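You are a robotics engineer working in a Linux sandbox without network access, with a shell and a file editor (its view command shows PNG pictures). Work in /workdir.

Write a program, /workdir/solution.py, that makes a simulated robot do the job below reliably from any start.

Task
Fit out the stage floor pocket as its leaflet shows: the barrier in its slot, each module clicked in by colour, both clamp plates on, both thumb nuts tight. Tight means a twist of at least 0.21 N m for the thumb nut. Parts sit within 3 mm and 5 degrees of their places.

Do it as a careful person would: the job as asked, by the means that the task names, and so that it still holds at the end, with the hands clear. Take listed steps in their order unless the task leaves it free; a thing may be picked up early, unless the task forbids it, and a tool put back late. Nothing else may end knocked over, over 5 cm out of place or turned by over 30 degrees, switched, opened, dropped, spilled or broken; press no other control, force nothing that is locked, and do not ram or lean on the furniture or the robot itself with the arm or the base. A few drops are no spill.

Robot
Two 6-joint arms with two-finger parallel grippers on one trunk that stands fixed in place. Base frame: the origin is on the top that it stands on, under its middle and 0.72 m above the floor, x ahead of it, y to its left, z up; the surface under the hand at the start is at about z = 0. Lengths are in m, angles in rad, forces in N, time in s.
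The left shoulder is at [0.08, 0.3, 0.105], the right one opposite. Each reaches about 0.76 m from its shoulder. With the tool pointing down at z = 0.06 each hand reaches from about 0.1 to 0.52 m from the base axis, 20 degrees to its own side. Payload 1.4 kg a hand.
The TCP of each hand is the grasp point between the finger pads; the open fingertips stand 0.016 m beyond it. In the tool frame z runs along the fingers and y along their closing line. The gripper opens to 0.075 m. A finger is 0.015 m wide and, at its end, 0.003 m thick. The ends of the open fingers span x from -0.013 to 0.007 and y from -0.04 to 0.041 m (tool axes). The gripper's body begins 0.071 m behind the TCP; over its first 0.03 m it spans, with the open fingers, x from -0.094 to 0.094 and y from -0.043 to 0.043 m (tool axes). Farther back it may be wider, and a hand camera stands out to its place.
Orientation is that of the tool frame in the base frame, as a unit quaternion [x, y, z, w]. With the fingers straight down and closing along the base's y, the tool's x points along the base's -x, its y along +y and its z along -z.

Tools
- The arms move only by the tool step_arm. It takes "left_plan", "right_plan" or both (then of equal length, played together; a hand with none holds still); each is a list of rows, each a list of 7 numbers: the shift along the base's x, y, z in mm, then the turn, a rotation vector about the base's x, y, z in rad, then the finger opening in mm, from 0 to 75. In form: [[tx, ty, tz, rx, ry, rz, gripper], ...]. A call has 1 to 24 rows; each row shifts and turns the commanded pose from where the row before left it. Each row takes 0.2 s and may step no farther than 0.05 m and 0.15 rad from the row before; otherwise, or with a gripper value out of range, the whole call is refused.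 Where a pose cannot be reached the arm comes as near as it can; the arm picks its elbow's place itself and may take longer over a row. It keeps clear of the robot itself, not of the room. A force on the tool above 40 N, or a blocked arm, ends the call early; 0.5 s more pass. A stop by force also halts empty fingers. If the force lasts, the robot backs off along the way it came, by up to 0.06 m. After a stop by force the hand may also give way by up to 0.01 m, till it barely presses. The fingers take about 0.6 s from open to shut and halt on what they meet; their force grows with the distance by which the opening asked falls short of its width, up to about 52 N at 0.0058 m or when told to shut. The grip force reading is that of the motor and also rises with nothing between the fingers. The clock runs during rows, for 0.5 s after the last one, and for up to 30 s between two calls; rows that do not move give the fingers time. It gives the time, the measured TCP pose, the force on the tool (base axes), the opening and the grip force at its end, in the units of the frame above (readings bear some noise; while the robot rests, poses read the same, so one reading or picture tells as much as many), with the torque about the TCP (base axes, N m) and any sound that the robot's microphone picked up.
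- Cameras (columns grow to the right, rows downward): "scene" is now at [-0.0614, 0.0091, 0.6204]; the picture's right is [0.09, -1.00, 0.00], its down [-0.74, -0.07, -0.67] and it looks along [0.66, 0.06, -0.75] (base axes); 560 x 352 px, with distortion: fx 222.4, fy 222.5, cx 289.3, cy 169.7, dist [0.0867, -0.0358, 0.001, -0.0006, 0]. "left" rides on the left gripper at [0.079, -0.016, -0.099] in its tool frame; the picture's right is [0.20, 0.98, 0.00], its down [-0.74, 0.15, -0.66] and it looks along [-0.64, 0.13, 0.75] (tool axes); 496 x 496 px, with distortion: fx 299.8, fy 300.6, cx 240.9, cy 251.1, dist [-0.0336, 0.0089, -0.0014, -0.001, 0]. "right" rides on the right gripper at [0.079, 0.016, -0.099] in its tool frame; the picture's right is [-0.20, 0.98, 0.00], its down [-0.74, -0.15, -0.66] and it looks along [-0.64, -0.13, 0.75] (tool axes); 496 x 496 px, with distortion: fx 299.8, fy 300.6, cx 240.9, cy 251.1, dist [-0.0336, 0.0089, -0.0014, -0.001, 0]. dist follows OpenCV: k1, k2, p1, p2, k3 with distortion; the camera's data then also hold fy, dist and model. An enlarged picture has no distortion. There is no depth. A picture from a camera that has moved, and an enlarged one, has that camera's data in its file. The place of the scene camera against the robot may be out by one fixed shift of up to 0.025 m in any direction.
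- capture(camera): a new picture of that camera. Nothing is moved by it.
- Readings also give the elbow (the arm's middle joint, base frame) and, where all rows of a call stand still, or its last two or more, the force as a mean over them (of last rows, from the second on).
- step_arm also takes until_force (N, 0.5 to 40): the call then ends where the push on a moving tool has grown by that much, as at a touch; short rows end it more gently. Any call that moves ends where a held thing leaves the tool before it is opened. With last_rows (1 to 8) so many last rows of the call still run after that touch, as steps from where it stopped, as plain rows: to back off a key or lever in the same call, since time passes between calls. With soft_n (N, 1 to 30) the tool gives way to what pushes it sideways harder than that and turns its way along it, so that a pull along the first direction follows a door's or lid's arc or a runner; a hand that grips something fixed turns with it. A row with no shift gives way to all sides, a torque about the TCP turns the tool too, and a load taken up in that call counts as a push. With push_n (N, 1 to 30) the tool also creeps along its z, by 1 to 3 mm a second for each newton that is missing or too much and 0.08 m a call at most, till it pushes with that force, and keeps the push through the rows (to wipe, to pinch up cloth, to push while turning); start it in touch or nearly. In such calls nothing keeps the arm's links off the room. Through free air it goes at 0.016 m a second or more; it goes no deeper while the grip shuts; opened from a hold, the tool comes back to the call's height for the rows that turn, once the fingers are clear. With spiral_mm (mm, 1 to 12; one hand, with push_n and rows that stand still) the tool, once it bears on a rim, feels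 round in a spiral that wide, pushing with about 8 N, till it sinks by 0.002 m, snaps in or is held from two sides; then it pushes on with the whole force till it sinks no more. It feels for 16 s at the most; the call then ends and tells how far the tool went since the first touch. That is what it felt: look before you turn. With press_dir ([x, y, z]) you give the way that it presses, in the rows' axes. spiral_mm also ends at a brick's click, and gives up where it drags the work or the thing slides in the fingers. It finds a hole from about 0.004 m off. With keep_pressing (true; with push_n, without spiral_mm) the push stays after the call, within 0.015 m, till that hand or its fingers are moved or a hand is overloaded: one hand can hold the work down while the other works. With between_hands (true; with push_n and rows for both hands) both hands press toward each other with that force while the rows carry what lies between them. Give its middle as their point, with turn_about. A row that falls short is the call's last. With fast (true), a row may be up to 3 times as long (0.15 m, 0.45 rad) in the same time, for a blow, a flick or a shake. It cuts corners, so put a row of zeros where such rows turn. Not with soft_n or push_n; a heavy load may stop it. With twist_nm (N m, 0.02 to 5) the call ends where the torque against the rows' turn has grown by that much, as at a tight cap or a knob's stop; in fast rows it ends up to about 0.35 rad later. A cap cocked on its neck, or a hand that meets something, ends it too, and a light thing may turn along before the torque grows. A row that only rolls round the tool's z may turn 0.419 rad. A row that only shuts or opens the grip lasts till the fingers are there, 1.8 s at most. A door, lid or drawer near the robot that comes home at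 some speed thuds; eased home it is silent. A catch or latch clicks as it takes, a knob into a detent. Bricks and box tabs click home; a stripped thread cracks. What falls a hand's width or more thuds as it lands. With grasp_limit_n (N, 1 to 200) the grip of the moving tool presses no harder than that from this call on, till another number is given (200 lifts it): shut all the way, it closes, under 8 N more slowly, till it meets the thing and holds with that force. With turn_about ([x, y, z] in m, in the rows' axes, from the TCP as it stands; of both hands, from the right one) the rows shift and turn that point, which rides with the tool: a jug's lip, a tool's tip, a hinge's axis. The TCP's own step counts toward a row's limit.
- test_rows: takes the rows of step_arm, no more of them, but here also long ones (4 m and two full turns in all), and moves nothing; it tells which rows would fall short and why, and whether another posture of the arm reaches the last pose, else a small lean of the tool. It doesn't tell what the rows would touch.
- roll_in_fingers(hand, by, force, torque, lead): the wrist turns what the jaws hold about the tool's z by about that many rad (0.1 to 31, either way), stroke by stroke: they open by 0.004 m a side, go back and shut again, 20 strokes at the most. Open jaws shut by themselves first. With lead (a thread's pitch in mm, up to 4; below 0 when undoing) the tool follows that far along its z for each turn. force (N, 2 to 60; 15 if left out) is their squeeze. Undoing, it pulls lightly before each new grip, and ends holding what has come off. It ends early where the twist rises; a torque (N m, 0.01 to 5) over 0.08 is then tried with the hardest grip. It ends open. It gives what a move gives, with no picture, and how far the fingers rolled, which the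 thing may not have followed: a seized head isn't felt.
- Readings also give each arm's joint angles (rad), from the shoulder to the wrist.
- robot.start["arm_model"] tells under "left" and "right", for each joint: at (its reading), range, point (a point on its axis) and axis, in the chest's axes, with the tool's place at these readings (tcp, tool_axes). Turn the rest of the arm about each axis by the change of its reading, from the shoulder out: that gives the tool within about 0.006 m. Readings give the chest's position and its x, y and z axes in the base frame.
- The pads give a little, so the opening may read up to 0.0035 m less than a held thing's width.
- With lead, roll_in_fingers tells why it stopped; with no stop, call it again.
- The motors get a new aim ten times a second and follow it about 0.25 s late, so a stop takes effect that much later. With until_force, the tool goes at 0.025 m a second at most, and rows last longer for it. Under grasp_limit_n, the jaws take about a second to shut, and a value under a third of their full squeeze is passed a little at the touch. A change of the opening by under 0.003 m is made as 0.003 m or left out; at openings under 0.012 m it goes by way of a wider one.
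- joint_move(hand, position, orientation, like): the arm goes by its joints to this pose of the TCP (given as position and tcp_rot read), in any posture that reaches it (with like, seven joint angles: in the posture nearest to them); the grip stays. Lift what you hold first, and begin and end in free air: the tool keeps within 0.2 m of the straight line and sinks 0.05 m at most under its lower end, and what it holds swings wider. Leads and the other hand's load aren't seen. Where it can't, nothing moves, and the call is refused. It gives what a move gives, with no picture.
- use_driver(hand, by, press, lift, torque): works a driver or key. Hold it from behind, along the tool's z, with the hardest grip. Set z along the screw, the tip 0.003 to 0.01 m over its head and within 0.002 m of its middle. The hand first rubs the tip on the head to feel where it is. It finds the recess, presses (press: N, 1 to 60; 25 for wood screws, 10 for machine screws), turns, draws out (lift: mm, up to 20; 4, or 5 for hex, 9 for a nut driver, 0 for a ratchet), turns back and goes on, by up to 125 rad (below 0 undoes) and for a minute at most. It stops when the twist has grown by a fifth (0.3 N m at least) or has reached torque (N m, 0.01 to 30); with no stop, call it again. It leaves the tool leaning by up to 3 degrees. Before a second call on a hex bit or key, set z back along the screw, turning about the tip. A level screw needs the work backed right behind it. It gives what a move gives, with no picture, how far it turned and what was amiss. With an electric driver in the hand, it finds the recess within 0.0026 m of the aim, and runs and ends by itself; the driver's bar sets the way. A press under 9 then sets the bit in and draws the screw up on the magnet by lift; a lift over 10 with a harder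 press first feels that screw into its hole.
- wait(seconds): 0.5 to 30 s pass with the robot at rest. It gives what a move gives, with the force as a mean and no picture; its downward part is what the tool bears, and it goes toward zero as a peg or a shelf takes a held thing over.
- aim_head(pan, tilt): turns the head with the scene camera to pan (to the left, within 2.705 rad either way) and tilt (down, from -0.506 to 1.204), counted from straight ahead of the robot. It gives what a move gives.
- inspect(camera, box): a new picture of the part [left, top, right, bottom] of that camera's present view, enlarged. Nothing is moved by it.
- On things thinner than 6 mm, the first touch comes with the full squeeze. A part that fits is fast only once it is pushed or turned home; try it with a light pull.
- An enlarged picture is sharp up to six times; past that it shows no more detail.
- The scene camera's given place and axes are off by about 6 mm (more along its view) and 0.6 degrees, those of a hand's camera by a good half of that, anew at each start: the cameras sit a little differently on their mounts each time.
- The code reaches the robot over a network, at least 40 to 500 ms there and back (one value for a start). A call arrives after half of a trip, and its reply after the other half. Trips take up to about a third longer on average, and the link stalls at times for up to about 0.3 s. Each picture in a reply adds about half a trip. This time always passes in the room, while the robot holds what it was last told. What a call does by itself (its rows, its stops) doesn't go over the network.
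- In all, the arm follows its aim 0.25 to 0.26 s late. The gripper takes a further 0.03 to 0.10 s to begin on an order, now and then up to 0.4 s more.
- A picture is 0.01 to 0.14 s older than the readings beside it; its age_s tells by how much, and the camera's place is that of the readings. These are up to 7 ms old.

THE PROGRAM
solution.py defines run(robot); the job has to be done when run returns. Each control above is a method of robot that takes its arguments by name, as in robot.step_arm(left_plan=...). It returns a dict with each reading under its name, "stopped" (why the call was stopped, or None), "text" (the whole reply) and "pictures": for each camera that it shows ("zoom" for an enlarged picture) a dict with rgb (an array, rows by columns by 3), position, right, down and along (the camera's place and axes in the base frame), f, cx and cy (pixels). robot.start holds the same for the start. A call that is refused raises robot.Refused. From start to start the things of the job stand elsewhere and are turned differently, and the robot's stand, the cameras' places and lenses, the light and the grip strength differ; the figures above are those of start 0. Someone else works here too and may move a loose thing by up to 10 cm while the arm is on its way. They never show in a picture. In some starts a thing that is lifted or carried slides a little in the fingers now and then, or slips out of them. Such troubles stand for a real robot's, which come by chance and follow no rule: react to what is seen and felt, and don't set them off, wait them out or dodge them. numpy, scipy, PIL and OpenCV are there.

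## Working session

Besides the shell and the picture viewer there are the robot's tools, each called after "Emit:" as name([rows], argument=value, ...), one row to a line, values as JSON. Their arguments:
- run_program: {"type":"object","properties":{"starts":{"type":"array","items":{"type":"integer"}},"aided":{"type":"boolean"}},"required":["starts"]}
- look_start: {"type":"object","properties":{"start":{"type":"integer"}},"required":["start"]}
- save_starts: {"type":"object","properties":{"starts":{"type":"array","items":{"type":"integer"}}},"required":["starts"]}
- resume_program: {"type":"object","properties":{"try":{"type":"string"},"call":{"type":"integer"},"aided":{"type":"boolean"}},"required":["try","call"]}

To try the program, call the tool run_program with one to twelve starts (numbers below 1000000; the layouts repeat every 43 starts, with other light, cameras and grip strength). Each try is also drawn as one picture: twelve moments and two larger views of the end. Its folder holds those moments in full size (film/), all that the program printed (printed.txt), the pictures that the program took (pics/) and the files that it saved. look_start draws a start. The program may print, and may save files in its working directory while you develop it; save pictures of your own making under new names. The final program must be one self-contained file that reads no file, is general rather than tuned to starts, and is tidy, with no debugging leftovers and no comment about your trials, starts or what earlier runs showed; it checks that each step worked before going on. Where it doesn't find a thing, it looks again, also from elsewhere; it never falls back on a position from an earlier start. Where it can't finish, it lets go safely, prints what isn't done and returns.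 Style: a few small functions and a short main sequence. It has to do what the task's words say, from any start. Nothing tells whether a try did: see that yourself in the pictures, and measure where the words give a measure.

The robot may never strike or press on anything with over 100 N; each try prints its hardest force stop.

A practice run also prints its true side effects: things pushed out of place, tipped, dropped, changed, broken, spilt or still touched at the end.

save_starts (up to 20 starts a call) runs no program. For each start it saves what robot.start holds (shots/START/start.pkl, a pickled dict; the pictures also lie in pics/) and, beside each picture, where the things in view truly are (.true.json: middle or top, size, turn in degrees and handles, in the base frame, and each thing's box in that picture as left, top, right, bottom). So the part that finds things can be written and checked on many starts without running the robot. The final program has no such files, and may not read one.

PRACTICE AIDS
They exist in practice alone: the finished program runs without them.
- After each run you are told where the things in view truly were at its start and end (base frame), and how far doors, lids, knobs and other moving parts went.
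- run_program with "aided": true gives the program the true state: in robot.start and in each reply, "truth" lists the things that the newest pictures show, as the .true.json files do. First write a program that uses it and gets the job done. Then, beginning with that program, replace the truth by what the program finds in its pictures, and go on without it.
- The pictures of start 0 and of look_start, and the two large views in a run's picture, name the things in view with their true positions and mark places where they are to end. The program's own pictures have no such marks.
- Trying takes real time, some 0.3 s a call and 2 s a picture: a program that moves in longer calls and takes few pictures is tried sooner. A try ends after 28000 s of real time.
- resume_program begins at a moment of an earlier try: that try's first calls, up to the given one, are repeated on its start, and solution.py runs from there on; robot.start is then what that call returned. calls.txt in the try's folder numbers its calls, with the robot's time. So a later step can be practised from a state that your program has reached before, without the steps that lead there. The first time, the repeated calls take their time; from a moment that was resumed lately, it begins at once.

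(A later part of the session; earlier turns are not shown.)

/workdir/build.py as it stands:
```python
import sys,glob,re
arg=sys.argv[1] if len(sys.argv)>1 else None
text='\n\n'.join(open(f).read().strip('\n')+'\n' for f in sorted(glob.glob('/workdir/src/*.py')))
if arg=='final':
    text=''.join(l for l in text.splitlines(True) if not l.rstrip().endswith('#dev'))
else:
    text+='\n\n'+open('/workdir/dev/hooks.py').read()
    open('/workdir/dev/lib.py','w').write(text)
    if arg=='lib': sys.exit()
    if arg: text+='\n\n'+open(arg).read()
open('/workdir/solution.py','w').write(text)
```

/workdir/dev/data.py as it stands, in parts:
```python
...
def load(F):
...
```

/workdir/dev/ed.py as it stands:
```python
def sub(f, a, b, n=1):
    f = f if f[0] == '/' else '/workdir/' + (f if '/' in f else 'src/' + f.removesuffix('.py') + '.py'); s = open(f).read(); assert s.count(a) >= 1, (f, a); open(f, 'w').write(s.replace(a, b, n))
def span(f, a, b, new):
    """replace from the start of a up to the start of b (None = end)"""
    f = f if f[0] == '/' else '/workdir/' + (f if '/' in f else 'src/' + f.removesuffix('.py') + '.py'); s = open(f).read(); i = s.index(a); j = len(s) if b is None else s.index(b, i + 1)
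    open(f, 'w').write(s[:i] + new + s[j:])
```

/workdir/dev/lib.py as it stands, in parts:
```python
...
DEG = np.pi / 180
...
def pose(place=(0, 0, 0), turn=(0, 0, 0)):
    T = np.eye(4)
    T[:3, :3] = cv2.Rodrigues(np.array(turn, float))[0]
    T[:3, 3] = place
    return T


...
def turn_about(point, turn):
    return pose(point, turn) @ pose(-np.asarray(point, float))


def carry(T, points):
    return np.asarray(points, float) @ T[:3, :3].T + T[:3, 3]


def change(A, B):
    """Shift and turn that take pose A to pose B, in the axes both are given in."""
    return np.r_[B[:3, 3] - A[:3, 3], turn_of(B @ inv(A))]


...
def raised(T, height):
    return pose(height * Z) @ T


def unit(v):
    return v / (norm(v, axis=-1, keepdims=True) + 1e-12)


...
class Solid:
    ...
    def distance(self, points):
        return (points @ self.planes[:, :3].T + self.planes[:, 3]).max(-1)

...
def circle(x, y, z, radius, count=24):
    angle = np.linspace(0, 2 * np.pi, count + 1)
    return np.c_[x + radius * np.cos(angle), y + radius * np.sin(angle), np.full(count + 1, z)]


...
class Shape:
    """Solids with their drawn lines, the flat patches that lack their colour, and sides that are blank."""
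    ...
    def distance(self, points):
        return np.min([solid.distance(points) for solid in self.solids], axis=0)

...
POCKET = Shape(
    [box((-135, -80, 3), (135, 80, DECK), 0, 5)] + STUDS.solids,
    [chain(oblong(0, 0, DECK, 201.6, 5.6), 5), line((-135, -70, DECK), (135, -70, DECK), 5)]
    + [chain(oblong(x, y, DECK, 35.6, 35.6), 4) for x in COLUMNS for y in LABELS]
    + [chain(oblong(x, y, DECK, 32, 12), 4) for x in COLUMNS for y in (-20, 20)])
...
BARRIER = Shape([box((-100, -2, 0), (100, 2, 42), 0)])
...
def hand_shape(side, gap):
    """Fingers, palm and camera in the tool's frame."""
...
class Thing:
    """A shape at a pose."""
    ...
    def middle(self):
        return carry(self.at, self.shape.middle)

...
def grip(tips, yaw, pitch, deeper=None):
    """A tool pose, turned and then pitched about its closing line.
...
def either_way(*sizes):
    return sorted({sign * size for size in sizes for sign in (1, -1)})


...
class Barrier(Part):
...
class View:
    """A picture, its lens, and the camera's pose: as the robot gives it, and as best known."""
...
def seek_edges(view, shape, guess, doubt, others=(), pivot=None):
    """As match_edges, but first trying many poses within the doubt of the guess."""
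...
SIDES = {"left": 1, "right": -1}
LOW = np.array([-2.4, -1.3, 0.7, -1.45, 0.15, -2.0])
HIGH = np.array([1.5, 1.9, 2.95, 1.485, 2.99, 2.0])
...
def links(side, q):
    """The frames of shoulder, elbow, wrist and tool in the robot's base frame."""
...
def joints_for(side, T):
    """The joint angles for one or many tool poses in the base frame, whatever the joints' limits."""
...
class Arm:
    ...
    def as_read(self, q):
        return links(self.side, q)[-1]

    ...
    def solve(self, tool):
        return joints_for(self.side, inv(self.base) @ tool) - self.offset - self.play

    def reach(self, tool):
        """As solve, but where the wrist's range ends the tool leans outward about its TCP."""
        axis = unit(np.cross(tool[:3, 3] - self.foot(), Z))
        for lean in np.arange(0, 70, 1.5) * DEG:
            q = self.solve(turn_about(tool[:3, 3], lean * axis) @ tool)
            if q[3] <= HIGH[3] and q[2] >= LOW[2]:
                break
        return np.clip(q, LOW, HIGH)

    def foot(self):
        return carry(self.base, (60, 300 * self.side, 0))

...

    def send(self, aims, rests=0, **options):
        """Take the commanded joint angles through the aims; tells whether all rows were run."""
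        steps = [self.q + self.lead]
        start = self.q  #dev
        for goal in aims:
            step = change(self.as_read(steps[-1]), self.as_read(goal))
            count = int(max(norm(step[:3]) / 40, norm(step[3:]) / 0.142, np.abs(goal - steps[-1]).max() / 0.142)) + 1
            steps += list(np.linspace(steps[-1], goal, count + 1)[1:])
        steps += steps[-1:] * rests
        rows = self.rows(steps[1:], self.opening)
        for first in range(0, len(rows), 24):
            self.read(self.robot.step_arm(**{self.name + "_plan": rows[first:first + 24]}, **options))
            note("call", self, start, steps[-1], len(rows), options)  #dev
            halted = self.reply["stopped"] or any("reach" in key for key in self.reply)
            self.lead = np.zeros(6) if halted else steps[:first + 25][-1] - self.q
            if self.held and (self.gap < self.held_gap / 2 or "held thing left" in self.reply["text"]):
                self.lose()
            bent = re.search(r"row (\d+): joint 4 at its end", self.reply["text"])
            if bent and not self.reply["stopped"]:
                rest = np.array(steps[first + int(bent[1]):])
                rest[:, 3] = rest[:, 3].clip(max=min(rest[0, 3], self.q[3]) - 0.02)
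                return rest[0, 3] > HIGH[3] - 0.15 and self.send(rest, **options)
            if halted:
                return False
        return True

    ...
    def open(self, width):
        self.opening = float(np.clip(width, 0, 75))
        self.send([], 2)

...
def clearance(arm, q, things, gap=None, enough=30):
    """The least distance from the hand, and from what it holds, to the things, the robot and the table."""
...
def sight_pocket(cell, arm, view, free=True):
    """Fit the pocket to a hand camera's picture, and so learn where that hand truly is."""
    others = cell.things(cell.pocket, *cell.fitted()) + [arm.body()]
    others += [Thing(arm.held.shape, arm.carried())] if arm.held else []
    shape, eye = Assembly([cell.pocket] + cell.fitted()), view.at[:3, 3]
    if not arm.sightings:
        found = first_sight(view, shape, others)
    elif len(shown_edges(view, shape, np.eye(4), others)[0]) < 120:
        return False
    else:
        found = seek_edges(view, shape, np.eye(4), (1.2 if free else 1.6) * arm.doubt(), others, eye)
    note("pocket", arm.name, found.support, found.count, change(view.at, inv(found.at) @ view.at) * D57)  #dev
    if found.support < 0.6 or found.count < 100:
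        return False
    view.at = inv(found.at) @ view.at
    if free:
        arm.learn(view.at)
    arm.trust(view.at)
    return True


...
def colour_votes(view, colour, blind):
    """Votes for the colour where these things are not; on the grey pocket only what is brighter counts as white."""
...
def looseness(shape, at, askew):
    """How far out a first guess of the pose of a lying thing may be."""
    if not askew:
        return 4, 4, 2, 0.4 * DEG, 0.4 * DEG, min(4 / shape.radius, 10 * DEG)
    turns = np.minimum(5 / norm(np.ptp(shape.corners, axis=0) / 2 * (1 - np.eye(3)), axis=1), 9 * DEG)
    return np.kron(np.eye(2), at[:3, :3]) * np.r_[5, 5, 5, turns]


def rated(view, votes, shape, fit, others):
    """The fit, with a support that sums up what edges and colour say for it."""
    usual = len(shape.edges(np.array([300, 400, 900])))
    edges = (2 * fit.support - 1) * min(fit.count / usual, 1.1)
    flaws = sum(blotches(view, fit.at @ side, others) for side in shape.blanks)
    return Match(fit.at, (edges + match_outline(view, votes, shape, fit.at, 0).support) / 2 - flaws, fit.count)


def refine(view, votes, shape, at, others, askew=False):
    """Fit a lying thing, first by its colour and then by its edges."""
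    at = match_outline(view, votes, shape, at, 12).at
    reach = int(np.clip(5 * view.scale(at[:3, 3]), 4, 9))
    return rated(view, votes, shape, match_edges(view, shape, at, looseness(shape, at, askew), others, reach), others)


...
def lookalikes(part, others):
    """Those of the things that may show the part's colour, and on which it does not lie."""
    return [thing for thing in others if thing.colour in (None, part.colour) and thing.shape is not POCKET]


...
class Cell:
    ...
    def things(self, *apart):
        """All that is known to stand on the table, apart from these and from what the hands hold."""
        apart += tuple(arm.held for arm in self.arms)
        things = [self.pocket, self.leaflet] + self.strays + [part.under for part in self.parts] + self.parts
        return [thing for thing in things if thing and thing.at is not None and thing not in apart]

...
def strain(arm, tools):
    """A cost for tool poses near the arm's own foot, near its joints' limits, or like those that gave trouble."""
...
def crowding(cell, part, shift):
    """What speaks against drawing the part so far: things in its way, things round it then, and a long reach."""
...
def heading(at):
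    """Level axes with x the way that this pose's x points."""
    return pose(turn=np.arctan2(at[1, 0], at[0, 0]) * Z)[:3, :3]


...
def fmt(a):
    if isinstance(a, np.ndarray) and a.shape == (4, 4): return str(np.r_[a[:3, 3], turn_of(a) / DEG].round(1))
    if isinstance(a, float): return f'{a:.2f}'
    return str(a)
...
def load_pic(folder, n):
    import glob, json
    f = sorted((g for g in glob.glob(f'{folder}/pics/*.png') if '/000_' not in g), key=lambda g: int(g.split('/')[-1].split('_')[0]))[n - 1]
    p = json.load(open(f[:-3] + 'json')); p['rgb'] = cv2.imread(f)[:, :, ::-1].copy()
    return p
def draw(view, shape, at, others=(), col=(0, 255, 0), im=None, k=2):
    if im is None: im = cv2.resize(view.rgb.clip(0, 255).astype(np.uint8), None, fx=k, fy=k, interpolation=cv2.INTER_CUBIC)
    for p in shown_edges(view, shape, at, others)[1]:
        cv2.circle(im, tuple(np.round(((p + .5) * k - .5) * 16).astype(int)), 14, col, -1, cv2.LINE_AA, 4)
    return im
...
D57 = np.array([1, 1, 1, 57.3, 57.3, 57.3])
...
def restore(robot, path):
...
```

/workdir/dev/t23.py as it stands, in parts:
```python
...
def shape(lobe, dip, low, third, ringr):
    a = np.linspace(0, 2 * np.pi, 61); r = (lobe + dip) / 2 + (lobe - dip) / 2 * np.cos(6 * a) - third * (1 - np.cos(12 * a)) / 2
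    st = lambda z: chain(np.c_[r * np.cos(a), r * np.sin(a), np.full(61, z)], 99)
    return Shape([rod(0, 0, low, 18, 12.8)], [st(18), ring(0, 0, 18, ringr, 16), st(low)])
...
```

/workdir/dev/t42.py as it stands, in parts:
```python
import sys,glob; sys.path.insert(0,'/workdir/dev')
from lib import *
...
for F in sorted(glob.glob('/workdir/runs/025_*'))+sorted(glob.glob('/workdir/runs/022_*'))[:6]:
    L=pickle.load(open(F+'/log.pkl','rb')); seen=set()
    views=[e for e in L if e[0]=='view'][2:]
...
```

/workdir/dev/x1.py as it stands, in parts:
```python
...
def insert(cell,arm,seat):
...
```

View /tmp/m.png

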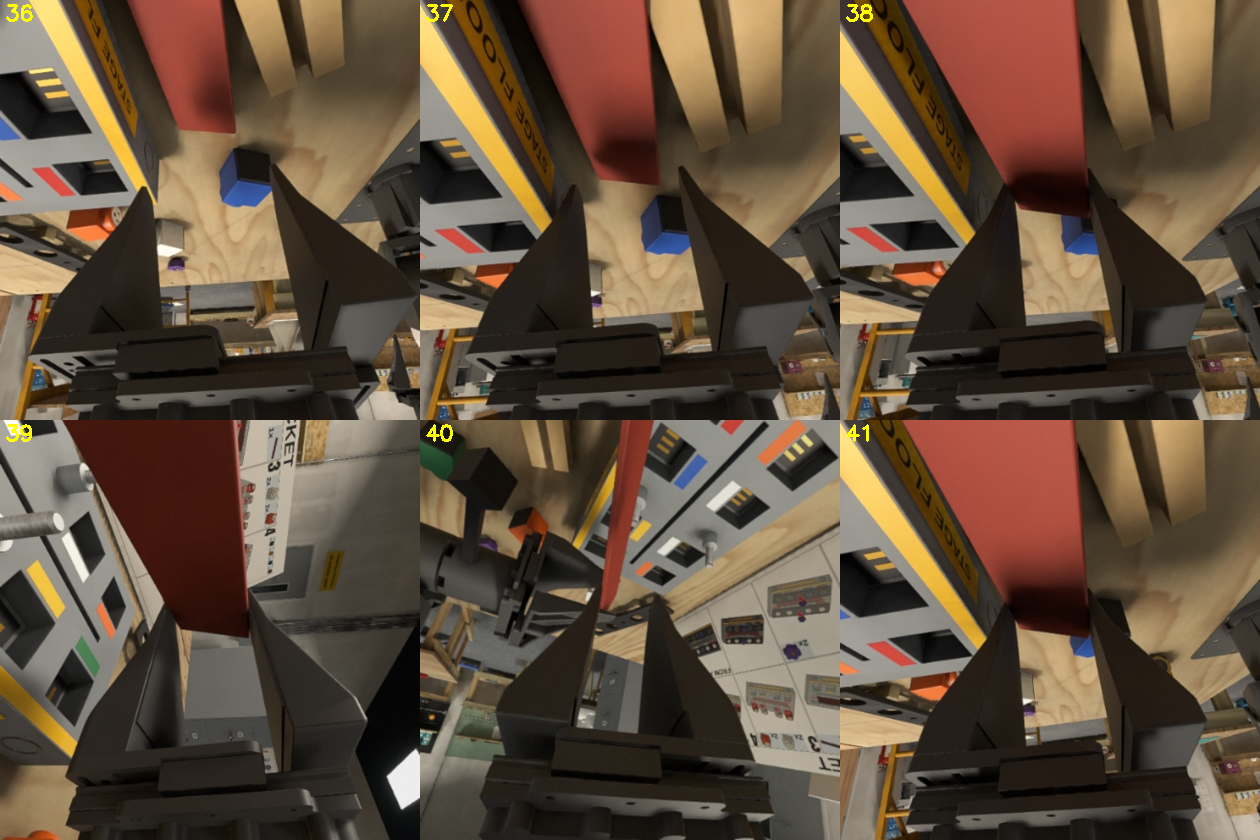

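```bash
cd /workdir; for f in runs/02*; do [ -f $f/notes.txt ] && awk -v f=$f '/plan red barrier/{ if (prev) on=1; else on=0; prev=($0 ~ / 115\. /)} /TROUBLE/{if(on)print f,$0; on=0; prev=0} /closed/{if(on)print f,$0; on=0} on&&/ (look|spot) /{print f,$0}' $f/notes.txt; done | cut -c6-170
cat > dev/t43.py <<'EOF'
import sys; sys.path.insert(0,'/workdir/dev')
from lib import *
F='/workdir/runs/025_start90'
L=pickle.load(open(F+'/log.pkl','rb'))
V={e[2]:e for e in L if e[0]=='view'}
g=V[39][3]; at=g['tool']@g['grasp']
d=V[40][3]; v=View(load_pic(F,40)); v.at=d['tool']@d['mount']
body=Thing(Shape(hand_shape(1, round(d['gap'])).solids[:-1]), d['tool']); giver=Thing(Shape(hand_shape(-1,40).solids[:-1]), g['tool'])
f=seek_edges(v,POCKET,np.eye(4),(2,2,2,.01,.01,.01),[body,giver,Thing(BARRIER,at)],v.at[:3,3]); v.at=inv(f.at)@v.at; print(f.support)
ims=[draw(v,BARRIER,at,[body,giver])]
for doubt in looseness(BARRIER,at,False),looseness(BARRIER,at,True),np.kron(np.eye(2),heading(at))*(4,5,2,.03,.01,.04):
    m=seek_edges(v,BARRIER,at,doubt,[body,giver]); print(m.support,m.count,change(at,m.at)*D57)
    ims.append(draw(v,BARRIER,m.at,[body,giver]))
cv2.imwrite('/tmp/m.png',np.hstack([i[:560,350:680] for i in ims])[:,:,::-1])
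EOF
python3 dev/t43.py
```

```text
020_start0 112 p41 191s look 0.5376296 []
020_start0 112 p41 191s spot red barrier 0.5376296 0.93782383 193 [-8.49 -0.19 -2.87  1.01  0.29  0.68] [ -10.7  -72.1  104.9    1.5    0.2 -159.1]
020_start0 114 p42 194s look 0.5027632 []
020_start0 114 p42 194s spot red barrier 0.5027632 0.83460104 229 [ 4.03  1.61 -2.35 -0.02 -0.18 -0.01] [  -6.7  -70.5  102.5    1.7    0.1 -159.1]
020_start0 116 p42 197s closed 3.10 4.00 52.50 [ 0.19 -0.74  0.11  0.06  0.02 -0.26]
020_start2 116 p43 199s look 0.5073506 []
020_start2 116 p43 199s spot red barrier 0.5073506 0.9065934 182 [-32.36  -8.22  -4.09   0.79   0.32   0.4 ] [ -37.3  -59.7  103.     2.1   -0.  -159.7]
022_start44 164 p49 218s look 0.9521322 194 0.62581027 []
022_start44 164 p49 218s spot red barrier 0.62581027 0.9621807 192 [-0.22  3.91 -6.41  0.45  0.13  1.17] [  30.5  -59.6   99.9    1.8   -2.1 -138. ]
022_start44 166 p50 221s look 0.8855463 207 0.63162005 []
022_start44 166 p50 221s spot red barrier 0.63162005 0.8903765 207 [ 0.38  0.36  0.75 -0.02 -0.24  0.05] [  30.9  -59.3  100.7    2.1   -2.2 -137.9]
022_start44 168 p50 224s closed 3.10 4.00 60.40 [ 0.88  0.8   0.03  0.42  0.11 -0.58]
022_start52 106 p36 178s look 0.97041833 193 0.59695315 []
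022_start52 106 p36 178s spot red barrier 0.59695315 0.97041494 193 [-0.28  2.28 -3.46  0.46  0.52 -0.27] [-99.5 -39.9 110.7   2.7   1.5 113.1]
022_start52 108 p37 180s look 0.9078313 213 0.61439824 []
022_start52 108 p37 180s spot red barrier 0.61439824 0.90746874 212 [-0.52  1.3  -1.69  0.64  0.26 -0.08] [-100.   -38.6  109.     3.4    1.   113. ]
022_start52 110 p37 184s closed 3.10 4.00 50.30 [-0.64  0.58 -0.48  0.14  0.34 -0.06]
025_start90 116 p36 232s look 0.7808219 73 0.24674049 [0.17, 0.24]
025_start90 116 p36 232s spot red barrier 0.50 0.78167707 73 [ 5.34  1.68 -1.43  0.11 -1.04  1.18] [-15.2 -91.2   0.6  89.9   4.8   6.5]
025_start90 118 p37 241s look 0.7586207 87 0.33946785 [0.3, 0.35]
025_start90 118 p37 241s spot red barrier 0.50 0.80898875 89 [ 2.95  1.51  1.7   0.31 -2.6  -0.3 ] [-18.  -91.4   3.7  90.    3.4   7.5]
025_start90 121 p37 255s closed 40.00 42.00 50.90 [-0.88 -1.89 -3.57  0.28 -0.07  0.27]
025_start90 132 p40 278s look 0.58916897 136 -0.07000823 []
025_start90 132 p40 278s TROUBLE the red barrier is not where it was seen
025_start93 268 p64 379s look 0.97727275 176 1.2953036 []
025_start93 268 p64 379s spot red barrier 1.2953036 0.9886364 176 [ 1.62  1.69 -3.49 -0.25 -2.15 -1.48] [-48.4  19.9  43.7  90.   -0.1   0.6]
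025_start93 270 p65 382s look 0.91477275 176 1.1124607 []
025_start93 270 p65 382s spot red barrier 1.1124607 0.9261364 176 [-0.72 -0.5   1.64  1.02  0.27 -0.04] [-49.1  19.4  45.4  91.    0.1   0.3]
025_start93 273 p65 388s closed 40.60 42.00 50.90 [-1.15 -0.05 -1.7  -0.1   0.29  0.07]
025_start93 312 p72 458s look 0.9526066 211 0.61082464 []
025_start93 312 p72 458s spot red barrier 0.61082464 0.96153843 208 [ 7.37  3.89 -5.7   0.11 -0.12  2.61] [  89.   -81.7  105.6    0.5   -0.9 -155.7]
0.8868522
0.62152255 119 [  3.48 -13.51   1.71   2.29   0.86   2.33]
0.50827587 145 [-2.03  0.52 12.11 19.97 10.55  2.39]
0.6851333 127 [  5.42 -10.91   0.74   4.69   1.34   2.67]
```

View /tmp/m.png

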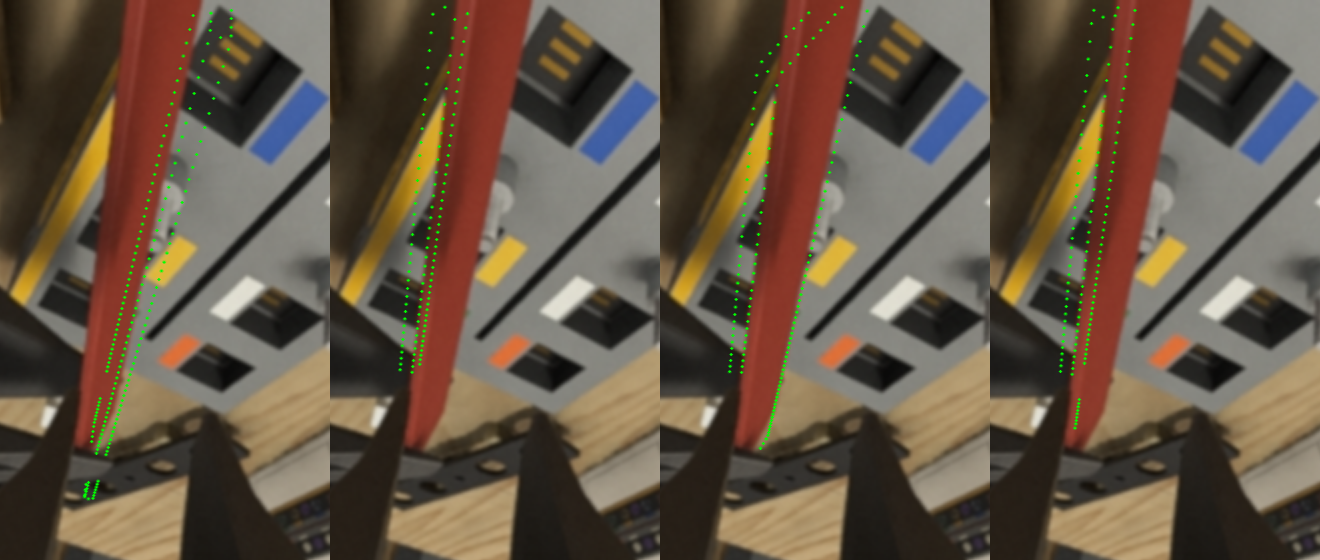

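```bash
cd /workdir; cat >> dev/t43.py <<'EOF'
others=[body,giver,Thing(POCKET,np.eye(4))]; part=Barrier(BARRIER,'red'); blind=lookalikes(part,others); votes=colour_votes(v,'red',blind)
best=[]
for s in circle(0,0,0,7,8)[1:]:
    m=seek_edges(v,BARRIER,pose(s)@at,looseness(BARRIER,at,False),others); r=rated(v,votes,BARRIER,m,blind); print(s,round(m.support,2),round(r.support,2),change(at,m.at)*D57); best.append(r)
    m=refine(v,votes,BARRIER,pose(s)@at,blind); print('    ',round(m.support,2),change(at,m.at)*D57)
cv2.imwrite('/tmp/m.png',np.hstack([draw(v,BARRIER,m.at,others)[:560,350:680] for m in sorted(best)[::-1][:3]])[:,:,::-1])
EOF
python3 dev/t43.py
```

```text
0.8868522
0.62152255 119 [  3.48 -13.51   1.71   2.29   0.86   2.33]
0.50827587 145 [-2.03  0.52 12.11 19.97 10.55  2.39]
0.6851333 127 [  5.42 -10.91   0.74   4.69   1.34   2.67]
[4.95 4.95 0.  ] 0.64 0.12 [ 6.18  7.2  -2.02  3.96  1.69  2.51]
     0.11 [  8.34 -10.08  -0.21   0.17   0.05  -0.02]
[0. 7. 0.] 0.64 0.12 [ 3.54  6.23 -1.23  4.03  1.55  2.51]
     0.13 [ -7.59 -15.14  -0.12   0.13   0.04   0.04]
[-4.95  4.95  0.  ] 0.63 0.11 [-4.51  3.26  1.69  4.17  1.25  2.52]
     0.11 [-12.34 -16.56  -0.21   0.22   0.07   0.  ]
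[-7.  0.  0.] 0.86 0.23 [ -0.87 -13.28  -3.96   0.11  -0.15   2.32]
     0.11 [  5.88 -10.84  -0.05   0.13   0.05   0.04]
[-4.95 -4.95  0.  ] 0.59 0.07 [  5.87 -11.73   2.95   2.41   0.97   2.91]
     0.11 [21.64 -5.95 -0.45  0.28  0.06 -0.38]
[-0. -7.  0.] 0.38 -0.08 [17.85 -8.29  2.51 -0.59 -0.06  3.8 ]
     0.04 [11.25 -2.7  -0.07 -0.14 -0.08 -0.35]
[ 4.95 -4.95  0.  ] 0.45 -0.03 [18.98 -7.72  1.55 -1.01 -0.26  3.89]
     0.0 [16.91 -0.91  0.06 -0.21 -0.09 -0.42]
[ 7. -0.  0.] 0.86 0.26 [17.31 -7.02 -3.29 -0.33 -0.28  2.35]
     0.11 [23.33 -5.4  -0.54  0.31  0.07 -0.41]
```

View /tmp/m.png

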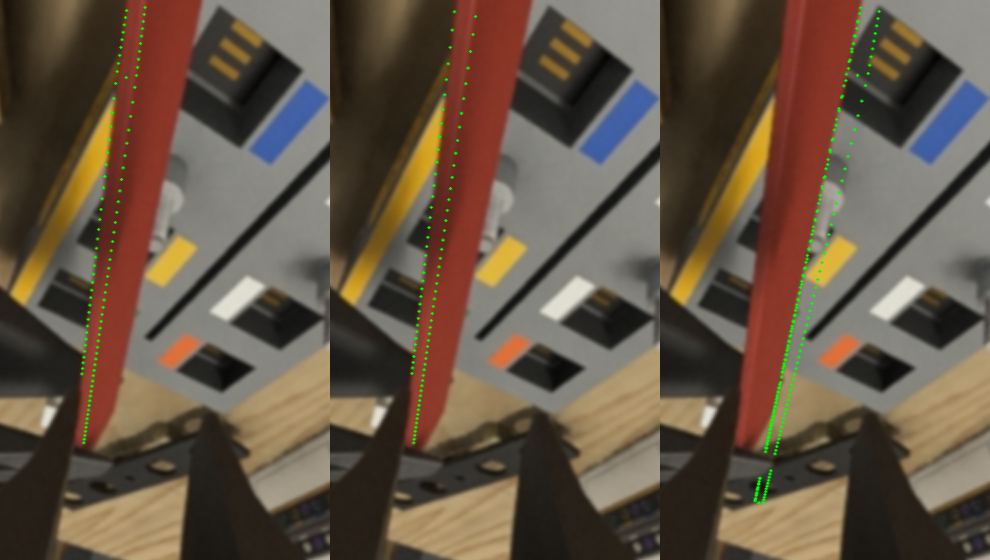

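```bash
cd /workdir; cat dev/t38.py | head -40; cat > dev/t44.py <<'EOF'
import sys; sys.path.insert(0,'/workdir/dev')
from lib import *
class R:
    def __getattr__(s,n): return lambda **k: {}
cell=restore(R(),'/workdir/runs/025_start90/cp_1.pkl')
part=cell.parts[0]; part.at=pose((45.2,-92.1,2),np.array([89.9,5.7,5.7])*DEG); part.seat=None
plumb = part.middle() + np.outer(range(40), Z)
top = plumb[(part.shape.distance(carry(inv(part.at), plumb)) > 0).argmax()]; print(top)
tools = np.array([grip(top, yaw, pitch) for yaw in range(0, 360, 20) for pitch in either_way(0, 15, 30, 45)])
shifts = np.vstack([circle(0, 0, 0, length)[1:] for length in (45, 90)])
for shift in sorted(shifts, key=functools.partial(crowding, cell, part))[:14]:
    costs = [strain(arm, tools) + strain(arm, pose(shift) @ tools) + 8 * tools[:, 2, 2] for arm in cell.arms]
    best=-99
    for k in np.argsort(costs, axis=None)[:np.isfinite(costs).sum()]:
        arm, tool = cell.arms[k // len(tools)], tools[k % len(tools)]
        postures = [arm.solve(pose(share * shift) @ tool) for share in (0, 0.5, 1)]
        c=[clearance(arm, q, cell.things(part), 0, 5) for q in postures]
        if min(c)>best: best,bc=min(c),c
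    print(shift,round(crowding(cell,part,shift),1),np.isfinite(costs).sum(),np.round(bc,1))
EOF
python3 dev/t44.py
```

```text
# fallen parts: find + plan, offline.  args: folder:cp[:partindex:fellx,felly]
import sys, pickle, glob; sys.path.insert(0, '/workdir/dev')
from lib import *
import lib
os.chdir('/tmp'); lib.checkpoint = lambda *a, **k: None
class R: start=None; Refused=Exception
Cell.reluctance=lambda *a:0
ims=[]
for a in sys.argv[1:]:
    w=a.split(':'); f=f'/workdir/runs/{w[0]}/cp_{w[1]}.pkl'
    S = pickle.load(open(f, 'rb')); S['overview'] = os.path.dirname(f) + '/' + os.path.basename(S['overview']); pickle.dump(S, open('/tmp/cp.pkl', 'wb'))
    cell = restore(R(), '/tmp/cp.pkl'); TXT.clear(); t0 = time.time(); STATE.pop('P', 0)
    for arm in cell.arms: arm.q=PARKED.copy()
    if len(w)>2:
        part=cell.parts[int(w[2])]; part.lose(np.r_[eval(w[3]),50.]); part.source=np.eye(4); seat=pose([s[1] for s in STEPS if s[0]==str(part)][0]); STATE['truth']=None
        blind=[cell.pocket,cell.leaflet]+cell.robot_body()+[p for p in cell.parts if p.at is not None]
        fl=[m for m in detect(cell.overview,part,blind,part.ways(True)) if m.support>part.certain and cell.may_lie(part,m.at)]
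        if fl: part.put(levelled(part,fl[0].at,True)); note('flat',fl[0].support,part.at)
    else:
        part = cell.parts[cell.extra['part']]; STATE['truth'] = cell.extra['truth']; seat=cell.extra['seat']; part.source=np.eye(4)
    if part.at is None:
        m=cell.look_for_fallen(part, seat); part.at=None if m.at is None else levelled(part,m.at)
        if part.at is not None: note('fallen',m.support,part.at,part.middle().round(),'true',true_of(cell,part),'t',round(time.time()-t0))
    if part.at is not None:
        v=cell.overview; p=v.pixels(part.middle()).astype(int); im=draw(v,part.shape,part.at,k=1); im=np.pad(im,((200,200),(200,200),(0,0)))[p[1]+50:p[1]+350,p[0]:p[0]+400,::-1].copy(); cv2.putText(im,a[:22],(3,15),0,.5,(0,255,255),1); ims.append(im)
        try:
            try: plan_move(cell,part,[seat@pose(turn=2*np.pi*k/part.turns*Z) for k in range(part.turns)])
            except NoGrip: plan_drag(cell,part)
        except Trouble as e: note('FAIL',e)
    print(a, round(time.time() - t0), re.sub(' +', ' ', ' | '.join(t[8:] for t in TXT if 'seated' not in t)))
while len(ims)%3: ims.append(ims[0]*0)
cv2.imwrite('/tmp/m.png',np.vstack([np.hstack(ims[k:k+3]) for k in range(0,len(ims),3)]))
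[  47.85 -112.93    4.99]
[ 45.   -77.94   0.  ] -25.2 114 [-0.9  3.1  5. ]
[ 23.29 -86.93   0.  ] -23.1 112 [-0.9  1.4  3.3]
[ 63.64 -63.64   0.  ] -22.5 115 [-0.9  5.   5. ]
[ -0. -90.   0.] -21.3 111 [-1.1 -0.4  5. ]
[-23.29 -86.93   0.  ] -19.0 114 [-1.9 -4.4  5. ]
[90. -0.  0.] -18.8 118 [-1.1  1.2 -1.1]
[86.93 23.29  0.  ] -17.9 118 [-1.2  5.  -1. ]
[ 77.94 -45.     0.  ] -17.4 119 [-0.9  5.   5. ]
[ 86.93 -23.29   0.  ] -15.6 122 [-4.1  5.  -3.8]
[-45.   -77.94   0.  ] -13.6 116 [-1.2 -5.   5. ]
[-45.   0.   0.] -11.8 127 [-2.8 -2.2  3.8]
[-43.47  11.65   0.  ] -11.6 127 [-2.  -1.5 -0.2]
[45. -0.  0.] -11.5 126 [-0.9  5.   5. ]
[77.94 45.    0.  ] -11.5 119 [-1.2 -3.3 -5. ]
```

```bash
cd /workdir; tail -8 runs/025_start97/notes.txt | cut -c1-220; cat runs/025_start97/printed.txt | tail -5 | cut -c1-200; cat > /tmp/x.py <<'EOF'
import sys; sys.path.insert(0,'/workdir/dev')
from lib import *
L=pickle.load(open('/workdir/runs/025_start97/log.pkl','rb'))
for e in [e for e in L if e[0]=='call'][-7:]: print(e[1],e[2],e[3],e[4],e[5],e[6], fmt(links(SIDES[e[1]],e[4])[-1]), joints_for(SIDES[e[1]],links(SIDES[e[1]],e[4])[-1]), joints_for(SIDES[e[1]],raised(links(SIDES[e[1]],e[4])[-1],45)))
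EOF
python3 /tmp/x.py
```

```text
    r = getattr(self.r, name)(**kw)
           ~~~~~~~~~~~~^^
Refused: row 6 steps farther than a row can; nothing moved

Trying again: the red module has slipped out of the fingers.
Trying again: the yellow module has slipped out of the fingers.
CRASH yellow module
Stopped: row 6 steps farther than a row can; nothing moved. Not fitted: yellow module, green module, dark plate, dark plate, purple nut, purple nut.
cpu 185 MB 195
left [ 1.13  0.02  2.3   1.22  2.07 -0.84] [ 0.71 -0.49  2.61  0.64  2.36  1.1 ] [ 1.08 -0.27  2.17  1.4   2.21 -0.32] 36 {} [217.8 238.7 146.2 109.9 123.9  55.8] [ 1.08 -0.27  2.17  1.4   2.21 -0.32] [ 1.08 -0.27  1.99  1.58  2.21 -0.32]
left [ 1.08 -0.27  2.17  1.4   2.21 -0.32] [ 1.08 -0.27  2.17  1.4   2.21 -0.32] [ 1.08 -0.27  2.17  1.4   2.21 -0.32] 3 {} [217.8 238.8 146.1 109.9 123.9  55.8] [ 1.08 -0.27  2.17  1.4   2.21 -0.32] [ 1.08 -0.27  1.99  1.58  2.21 -0.32]
left [ 1.08 -0.27  2.17  1.4   2.21 -0.32] [ 1.08 -0.27  2.17  1.4   2.21 -0.32] [ 1.08 -0.27  2.17  1.4   2.21 -0.32] 2 {} [217.8 238.8 146.2 109.9 123.9  55.8] [ 1.08 -0.27  2.17  1.4   2.21 -0.32] [ 1.08 -0.27  1.99  1.58  2.21 -0.32]
left [ 1.08 -0.27  2.17  1.4   2.21 -0.32] [ 1.08 -0.27  2.17  1.4   2.21 -0.32] [ 1.08 -0.27  2.17  1.4   2.21 -0.32] 3 {} [217.7 238.9 146.1 109.9 123.9  55.8] [ 1.08 -0.27  2.17  1.4   2.21 -0.32] [ 1.08 -0.27  1.99  1.58  2.21 -0.32]
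left [ 1.08 -0.27  2.17  1.4   2.21 -0.32] [ 1.08 -0.27  2.17  1.4   2.21 -0.32] [ 1.08 -0.27  2.17  1.4   2.21 -0.32] 2 {} [217.7 239.  146.1 109.9 124.   55.8] [ 1.08 -0.27  2.17  1.4   2.21 -0.32] [ 1.08 -0.27  1.99  1.58  2.21 -0.32]
left [ 1.08 -0.27  2.17  1.4   2.21 -0.32] [ 1.08 -0.27  2.17  1.4   2.21 -0.32] [ 1.08 -0.27  2.17  1.4   2.21 -0.32] 3 {} [217.7 239.1 146.1 109.9 124.   55.8] [ 1.08 -0.27  2.17  1.4   2.21 -0.32] [ 1.08 -0.27  1.99  1.58  2.21 -0.32]
left [ 1.08 -0.27  2.17  1.4   2.21 -0.32] [ 1.08 -0.27  2.17  1.4   2.21 -0.32] [ 1.08 -0.27  2.17  1.4   2.21 -0.32] 2 {} [217.6 239.  146.  109.9 123.9  55.8] [ 1.08 -0.27  2.17  1.4   2.21 -0.32] [ 1.08 -0.27  1.99  1.58  2.21 -0.32]
```

```bash
cd /workdir; cat > /tmp/x.py <<'EOF'
import sys; sys.path.insert(0,'/workdir/dev')
from lib import *
class R:
    def __getattr__(s,n): return lambda **k: {}
import glob
cell=restore(R(),sorted(glob.glob('/workdir/runs/025_start97/cp_[0-9]*.pkl'),key=os.path.getmtime)[-1])
a=cell.arms[0]; a.play=np.zeros(6); a.q=np.array([1.08,-0.27,2.17,1.4,2.21,-0.32])
def reach2(self,tool):
    axis=(self.base @ links(self.side,self.solve(tool))[0])[:3,1]
    for lean in np.arange(0,70,1.5)*DEG:
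        q=self.solve(turn_about(tool[:3,3],-lean*axis)@tool)
        if q[3]<=HIGH[3] and q[2]>=LOW[2]: break
    return np.clip(q,LOW,HIGH),lean/DEG
for h in range(0,130,15): print(h,a.reach(raised(a.tool(),h)),*reach2(a,raised(a.tool(),h)))
rng=np.random.default_rng(0); bad=[0,0]; n=0; dd=[]
for k in range(1500):
    q=rng.uniform([-1.5,-.6,1,0.5,0.9,-1.9],[1.2,1.2,2.6,1.48,2.3,1.9]); T=a.tool(q)
    if not 5<T[2,3]<250 or T[2,2]>-.6: continue
    n+=1
    for i,f in enumerate((a.reach,lambda t:reach2(a,t)[0])):
        P=np.array([q]+[f(raised(T,h)) for h in range(8,100,8)]); bad[i]+=np.abs(np.diff(P,axis=0)).max()>0.3
print(n,bad)
EOF
python3 /tmp/x.py
```

```text
0 [ 1.08 -0.27  2.17  1.4   2.21 -0.32] [ 1.08 -0.27  2.17  1.4   2.21 -0.32] 0.0
15 [ 1.08 -0.27  2.11  1.46  2.21 -0.32] [ 1.08 -0.27  2.11  1.46  2.21 -0.32] 0.0
30 [ 1.14 -0.33  2.11  1.48  2.29 -0.23] [ 1.08 -0.33  2.07  1.48  2.21 -0.32] 4.5
45 [ 1.5   0.    2.52 -1.45  2.92  1.96] [ 1.08 -0.42  2.04  1.47  2.21 -0.32] 12.0
60 [ 1.5  -0.04  2.49 -1.45  2.92  1.96] [ 1.08 -0.47  2.    1.48  2.21 -0.32] 16.5
75 [ 1.5  -0.08  2.45 -1.45  2.92  1.96] [ 1.08 -0.52  1.96  1.48  2.22 -0.31] 22.5
90 [ 1.5  -0.12  2.41 -1.45  2.92  1.96] [ 1.09 -0.56  1.91  1.48  2.22 -0.31] 27.0
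105 [ 1.5  -0.15  2.37 -1.45  2.92  1.96] [ 1.09 -0.59  1.86  1.48  2.22 -0.31] 31.5
120 [ 1.5  -0.18  2.33 -1.45  2.92  1.96] [ 1.09 -0.61  1.81  1.48  2.22 -0.31] 36.0
606 [np.int64(51), np.int64(19)]
```

```bash
cd /workdir; cat >> /tmp/x.py <<'EOF'
rng=np.random.default_rng(0)
for k in range(1500):
    q=rng.uniform([-1.5,-.6,1,0.5,0.9,-1.9],[1.2,1.2,2.6,1.48,2.3,1.9]); T=a.tool(q)
    if not 5<T[2,3]<250 or T[2,2]>-.6: continue
    Rr=[reach2(a,raised(T,h)) for h in range(8,100,8)]; P=np.array([q]+[r[0] for r in Rr]); j=np.abs(np.diff(P,axis=0)).max(1)
    if j.max()>0.3: i=j.argmax(); print(q,i,P[i],P[i+1],Rr[i][1])
EOF
python3 /tmp/x.py | tail -19
```

```text
[ 0.85  0.03  2.49  1.41  2.02 -0.39] 2 [ 0.85 -0.15  2.47  1.48  2.02 -0.39] [ 0.86 -0.8   2.47  1.48  2.03 -0.37] 45.0
[-0.79 -0.35  2.55  1.36  2.12 -0.09] 4 [-0.78 -0.77  2.46  1.48  2.13 -0.08] [ 1.5  -0.8   2.54  1.49  1.    2.  ] 69.0
[-1.11 -0.16  2.48  1.39  1.77  1.54] 3 [-1.1  -0.42  2.46  1.48  1.77  1.55] [ 1.5  -0.8   2.67  1.49  1.35 -1.65] 69.0
[0.26 0.09 2.45 1.28 1.73 0.6 ] 7 [ 0.29 -0.93  2.43  1.48  1.74  0.63] [ 1.5  -0.99  2.47  1.49  1.69 -2.  ] 69.0
[-0.46 -0.    2.44  1.39  1.83  0.49] 2 [-0.46 -0.05  2.41  1.47  1.83  0.49] [ 1.5  -0.98  2.53  1.49  1.39 -2.  ] 69.0
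[-1.22 -0.45  2.49  1.43  1.22  0.58] 8 [-0.3  -1.22  2.3   1.48  1.71  1.37] [ 1.5  -0.68  2.39  1.49  1.89 -2.  ] 69.0
[-0.84 -0.15  2.58  1.38  1.68 -0.02] 2 [-0.84 -0.19  2.54  1.47  1.68 -0.02] [ 1.5  -0.81  2.49  1.49  1.42  2.  ] 69.0
[0.39 0.16 2.52 1.18 1.72 0.12] 7 [ 0.39 -0.02  2.42  1.46  1.72  0.12] [ 1.5  -1.    2.51  1.49  1.57  2.  ] 69.0
[ 0.13 -0.22  2.42  1.42  1.75  1.29] 3 [ 0.14 -0.63  2.43  1.48  1.76  1.3 ] [-2.4  -0.8   2.62  1.49  1.37 -1.91] 69.0
[ 0.9  -0.05  2.51  1.31  2.    0.93] 4 [ 0.9  -0.13  2.43  1.47  2.    0.93] [-2.34 -0.9   2.59  1.49  1.14 -2.  ] 69.0
[-1.16 -0.45  2.54  1.48  1.26 -1.61] 0 [-1.16 -0.45  2.54  1.48  1.26 -1.61] [ 1.5  -0.48  2.7   1.49  1.84  1.5 ] 69.0
[ 0.18 -0.5   2.5   1.4   1.5  -1.42] 3 [ 0.19 -0.75  2.46  1.48  1.5  -1.42] [-2.4  -0.53  2.7   1.49  1.61  1.69] 69.0
[ 1.14 -0.21  2.59  1.39  1.66 -1.02] 2 [ 1.14 -0.25  2.55  1.47  1.66 -1.02] [-2.05 -0.78  2.6   1.49  1.44  2.  ] 69.0
[ 1.   -0.23  2.58  1.32  1.8  -0.13] 4 [ 1.   -0.31  2.49  1.48  1.8  -0.13] [-2.2  -0.75  2.52  1.49  1.31  2.  ] 69.0
[ 0.78 -0.31  2.55  1.29  1.87  1.31] 6 [ 0.79 -0.86  2.48  1.48  1.87  1.33] [-2.4  -0.65  2.65  1.49  1.25 -1.86] 69.0
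[0.92 0.11 2.52 1.29 1.57 0.28] 4 [0.92 0.   2.47 1.45 1.57 0.28] [-2.4  -1.    2.5   1.49  1.59 -2.  ] 69.0
[ 1.07 -0.15  2.37  1.42  1.61  0.76] 6 [ 1.12 -1.05  2.35  1.48  1.64  0.81] [-2.2  -0.86  2.43  1.49  1.55 -2.  ] 69.0
[-1.08 -0.25  2.59  1.44  1.18  1.49] 5 [-0.16 -1.3   2.53  1.48  1.54  2.  ] [ 1.5  -0.87  2.57  1.49  1.93 -1.71] 69.0
[-1.36  0.29  2.51  1.2   1.8   0.92] 7 [-1.36  0.09  2.44  1.48  1.8   0.92] [ 0.71 -1.05  2.53  1.49  1.68  2.  ] 69.0
```

```bash
cd /workdir; cat > /tmp/e2.py <<'EOF'
import sys; sys.path.insert(0,'/workdir/dev')
from ed import *
span('d_arm','    def reach(self, tool):','    def foot(self):','''    def reach(self, tool):
        """As solve, but where the wrist's or the elbow's range ends the tool leans outward about its TCP."""
        q = self.solve(tool)
        if q[3] > HIGH[3] or q[2] < LOW[2]:
            leans, axis = np.arange(0, 70, 1.5) * DEG, -(self.base @ links(self.side, q)[0])[:3, 1]
            tries = self.solve(np.array([turn_about(tool[:3, 3], lean * axis) @ tool for lean in leans]))
            q = tries[np.argmin(leans + 8 * abs(tries - tries.clip(LOW, HIGH)).sum(1))]
        return q.clip(LOW, HIGH)

''')
sub('d_arm','''        for goal in aims:
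            step = change(self.as_read(steps[-1]), self.as_read(goal))
            count = int(max(norm(step[:3]) / 40, norm(step[3:]) / 0.142, np.abs(goal - steps[-1]).max() / 0.142)) + 1
            steps += list(np.linspace(steps[-1], goal, count + 1)[1:])
''','''        for goal in aims:
            steps += self.strides(steps[-1], goal)
''')
sub('d_arm','''    def send(self''','''    def strides(self, start, goal):
        """The joint angles after each of the fewest equal rows that lead from start to goal."""
        for count in itertools.count(int(np.abs(goal - start).max() / 0.142) + 1):
            steps = np.linspace(start, goal, count + 1)
            poses = [self.as_read(q) for q in steps]
            if all(norm(row[:3]) < 40 and norm(row[3:]) < 0.142 for row in map(change, poses, poses[1:])):
                return list(steps[1:])

    def send(self''')
sub('f_find','''    if found.support < 0.6 or found.count < 100:''','''    if found.support < (0.6 if arm.sightings else 0.72) or found.count < 100:''')
EOF
python3 /tmp/e2.py; python3 build.py lib; cat > /tmp/x.py <<'EOF'
import sys; sys.path.insert(0,'/workdir/dev')
from lib import *
class R:
    def __getattr__(s,n): return lambda **k: {}
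import glob
cell=restore(R(),sorted(glob.glob('/workdir/runs/025_start97/cp_[0-9]*.pkl'),key=os.path.getmtime)[-1])
a=cell.arms[0]; a.play=np.zeros(6)
def old(self,tool):
        axis = unit(np.cross(tool[:3, 3] - self.foot(), Z))
        for lean in np.arange(0, 70, 1.5) * DEG:
            q = self.solve(turn_about(tool[:3, 3], lean * axis) @ tool)
            if q[3] <= HIGH[3] and q[2] >= LOW[2]: break
        return np.clip(q, LOW, HIGH)
rng=np.random.default_rng(0); n=0; D=[]
for k in range(1500):
    q=rng.uniform([-1.5,-.6,1,0.5,0.9,-1.9],[1.2,1.2,2.6,1.48,2.3,1.9]); T=a.tool(q)
    if not 5<T[2,3]<250 or T[2,2]>-.6: continue
    n+=1
    P=np.array([q]+[a.reach(raised(T,h)) for h in range(8,100,8)]); j=np.abs(np.diff(P,axis=0)).max(1)
    if j.max()>0.25: i=j.argmax(); print(q,i,P[i],P[i+1],change(raised(T,8*i+8),a.tool(P[i+1]))*D57)
    if T[2,2]<-.9: D.append([norm(change(raised(T,96),a.tool(f(raised(T,96))))[:3]) for f in (a.reach,lambda t:old(a,t))]+[np.abs(a.reach(raised(T,96))-old(a,raised(T,96))).max()])
D=np.array(D); print(n,np.percentile(D,[50,80,90,95,99],axis=0))
EOF
python3 /tmp/x.py
```

```text
[ 0.85  0.03  2.49  1.41  2.02 -0.39] 7 [ 0.85 -0.12  2.36  1.49  2.02 -0.39] [ 0.89 -1.    2.31  1.49  2.04 -0.34] [ 15.45  12.22   1.64  44.05 -50.1    0.16]
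[-0.79 -0.35  2.55  1.36  2.12 -0.09] 6 [-0.79 -0.41  2.39  1.49  2.12 -0.09] [-0.77 -0.91  2.36  1.49  2.13 -0.07] [-8.85  9.22 -0.71 25.58 25.9   0.03]
[0.26 0.09 2.45 1.28 1.73 0.6 ] 10 [ 0.26 -0.1   2.26  1.49  1.73  0.6 ] [ 0.29 -0.86  2.29  1.49  1.74  0.63] [  6.82  22.42   0.12  50.21 -13.48   0.08]
[-0.46 -0.    2.44  1.39  1.83  0.49] 9 [-0.46 -0.15  2.25  1.49  1.83  0.49] [-0.42 -0.92  2.22  1.49  1.84  0.53] [-15.56  35.47   3.41  54.03  26.51   0.21]
[-1.22 -0.45  2.49  1.43  1.22  0.58] 4 [-1.22 -0.48  2.37  1.49  1.22  0.58] [-1.11 -1.2   2.39  1.48  1.28  0.69] [ 0.   -0.   -0.   14.67 40.95  0.  ]
[ 0.9  -0.05  2.51  1.31  2.    0.93] 11 [ 0.9  -0.22  2.27  1.49  2.    0.93] [ 0.92 -0.83  2.26  1.49  2.    0.96] [ 36.81  27.48   0.05  30.94 -39.23   0.13]
[-1.16 -0.45  2.54  1.48  1.26 -1.61] 6 [-1.16 -0.49  2.37  1.49  1.26 -1.61] [-0.84 -1.19  2.4   1.49  1.35 -1.3 ] [-26.08  23.68  10.78  20.62  40.8    0.91]
[-1.08 -0.25  2.59  1.44  1.18  1.49] 5 [-1.08 -0.33  2.47  1.49  1.18  1.49] [-0.77 -1.27  2.49  1.49  1.29  1.81] [-8.8   9.22  5.68 26.84 49.03  0.53]
606 [[  0.     0.     0.01]
 [  0.     0.     0.06]
 [  0.05   0.     0.13]
 [  0.38  30.88   1.43]
 [  0.74 176.03   1.96]]
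```

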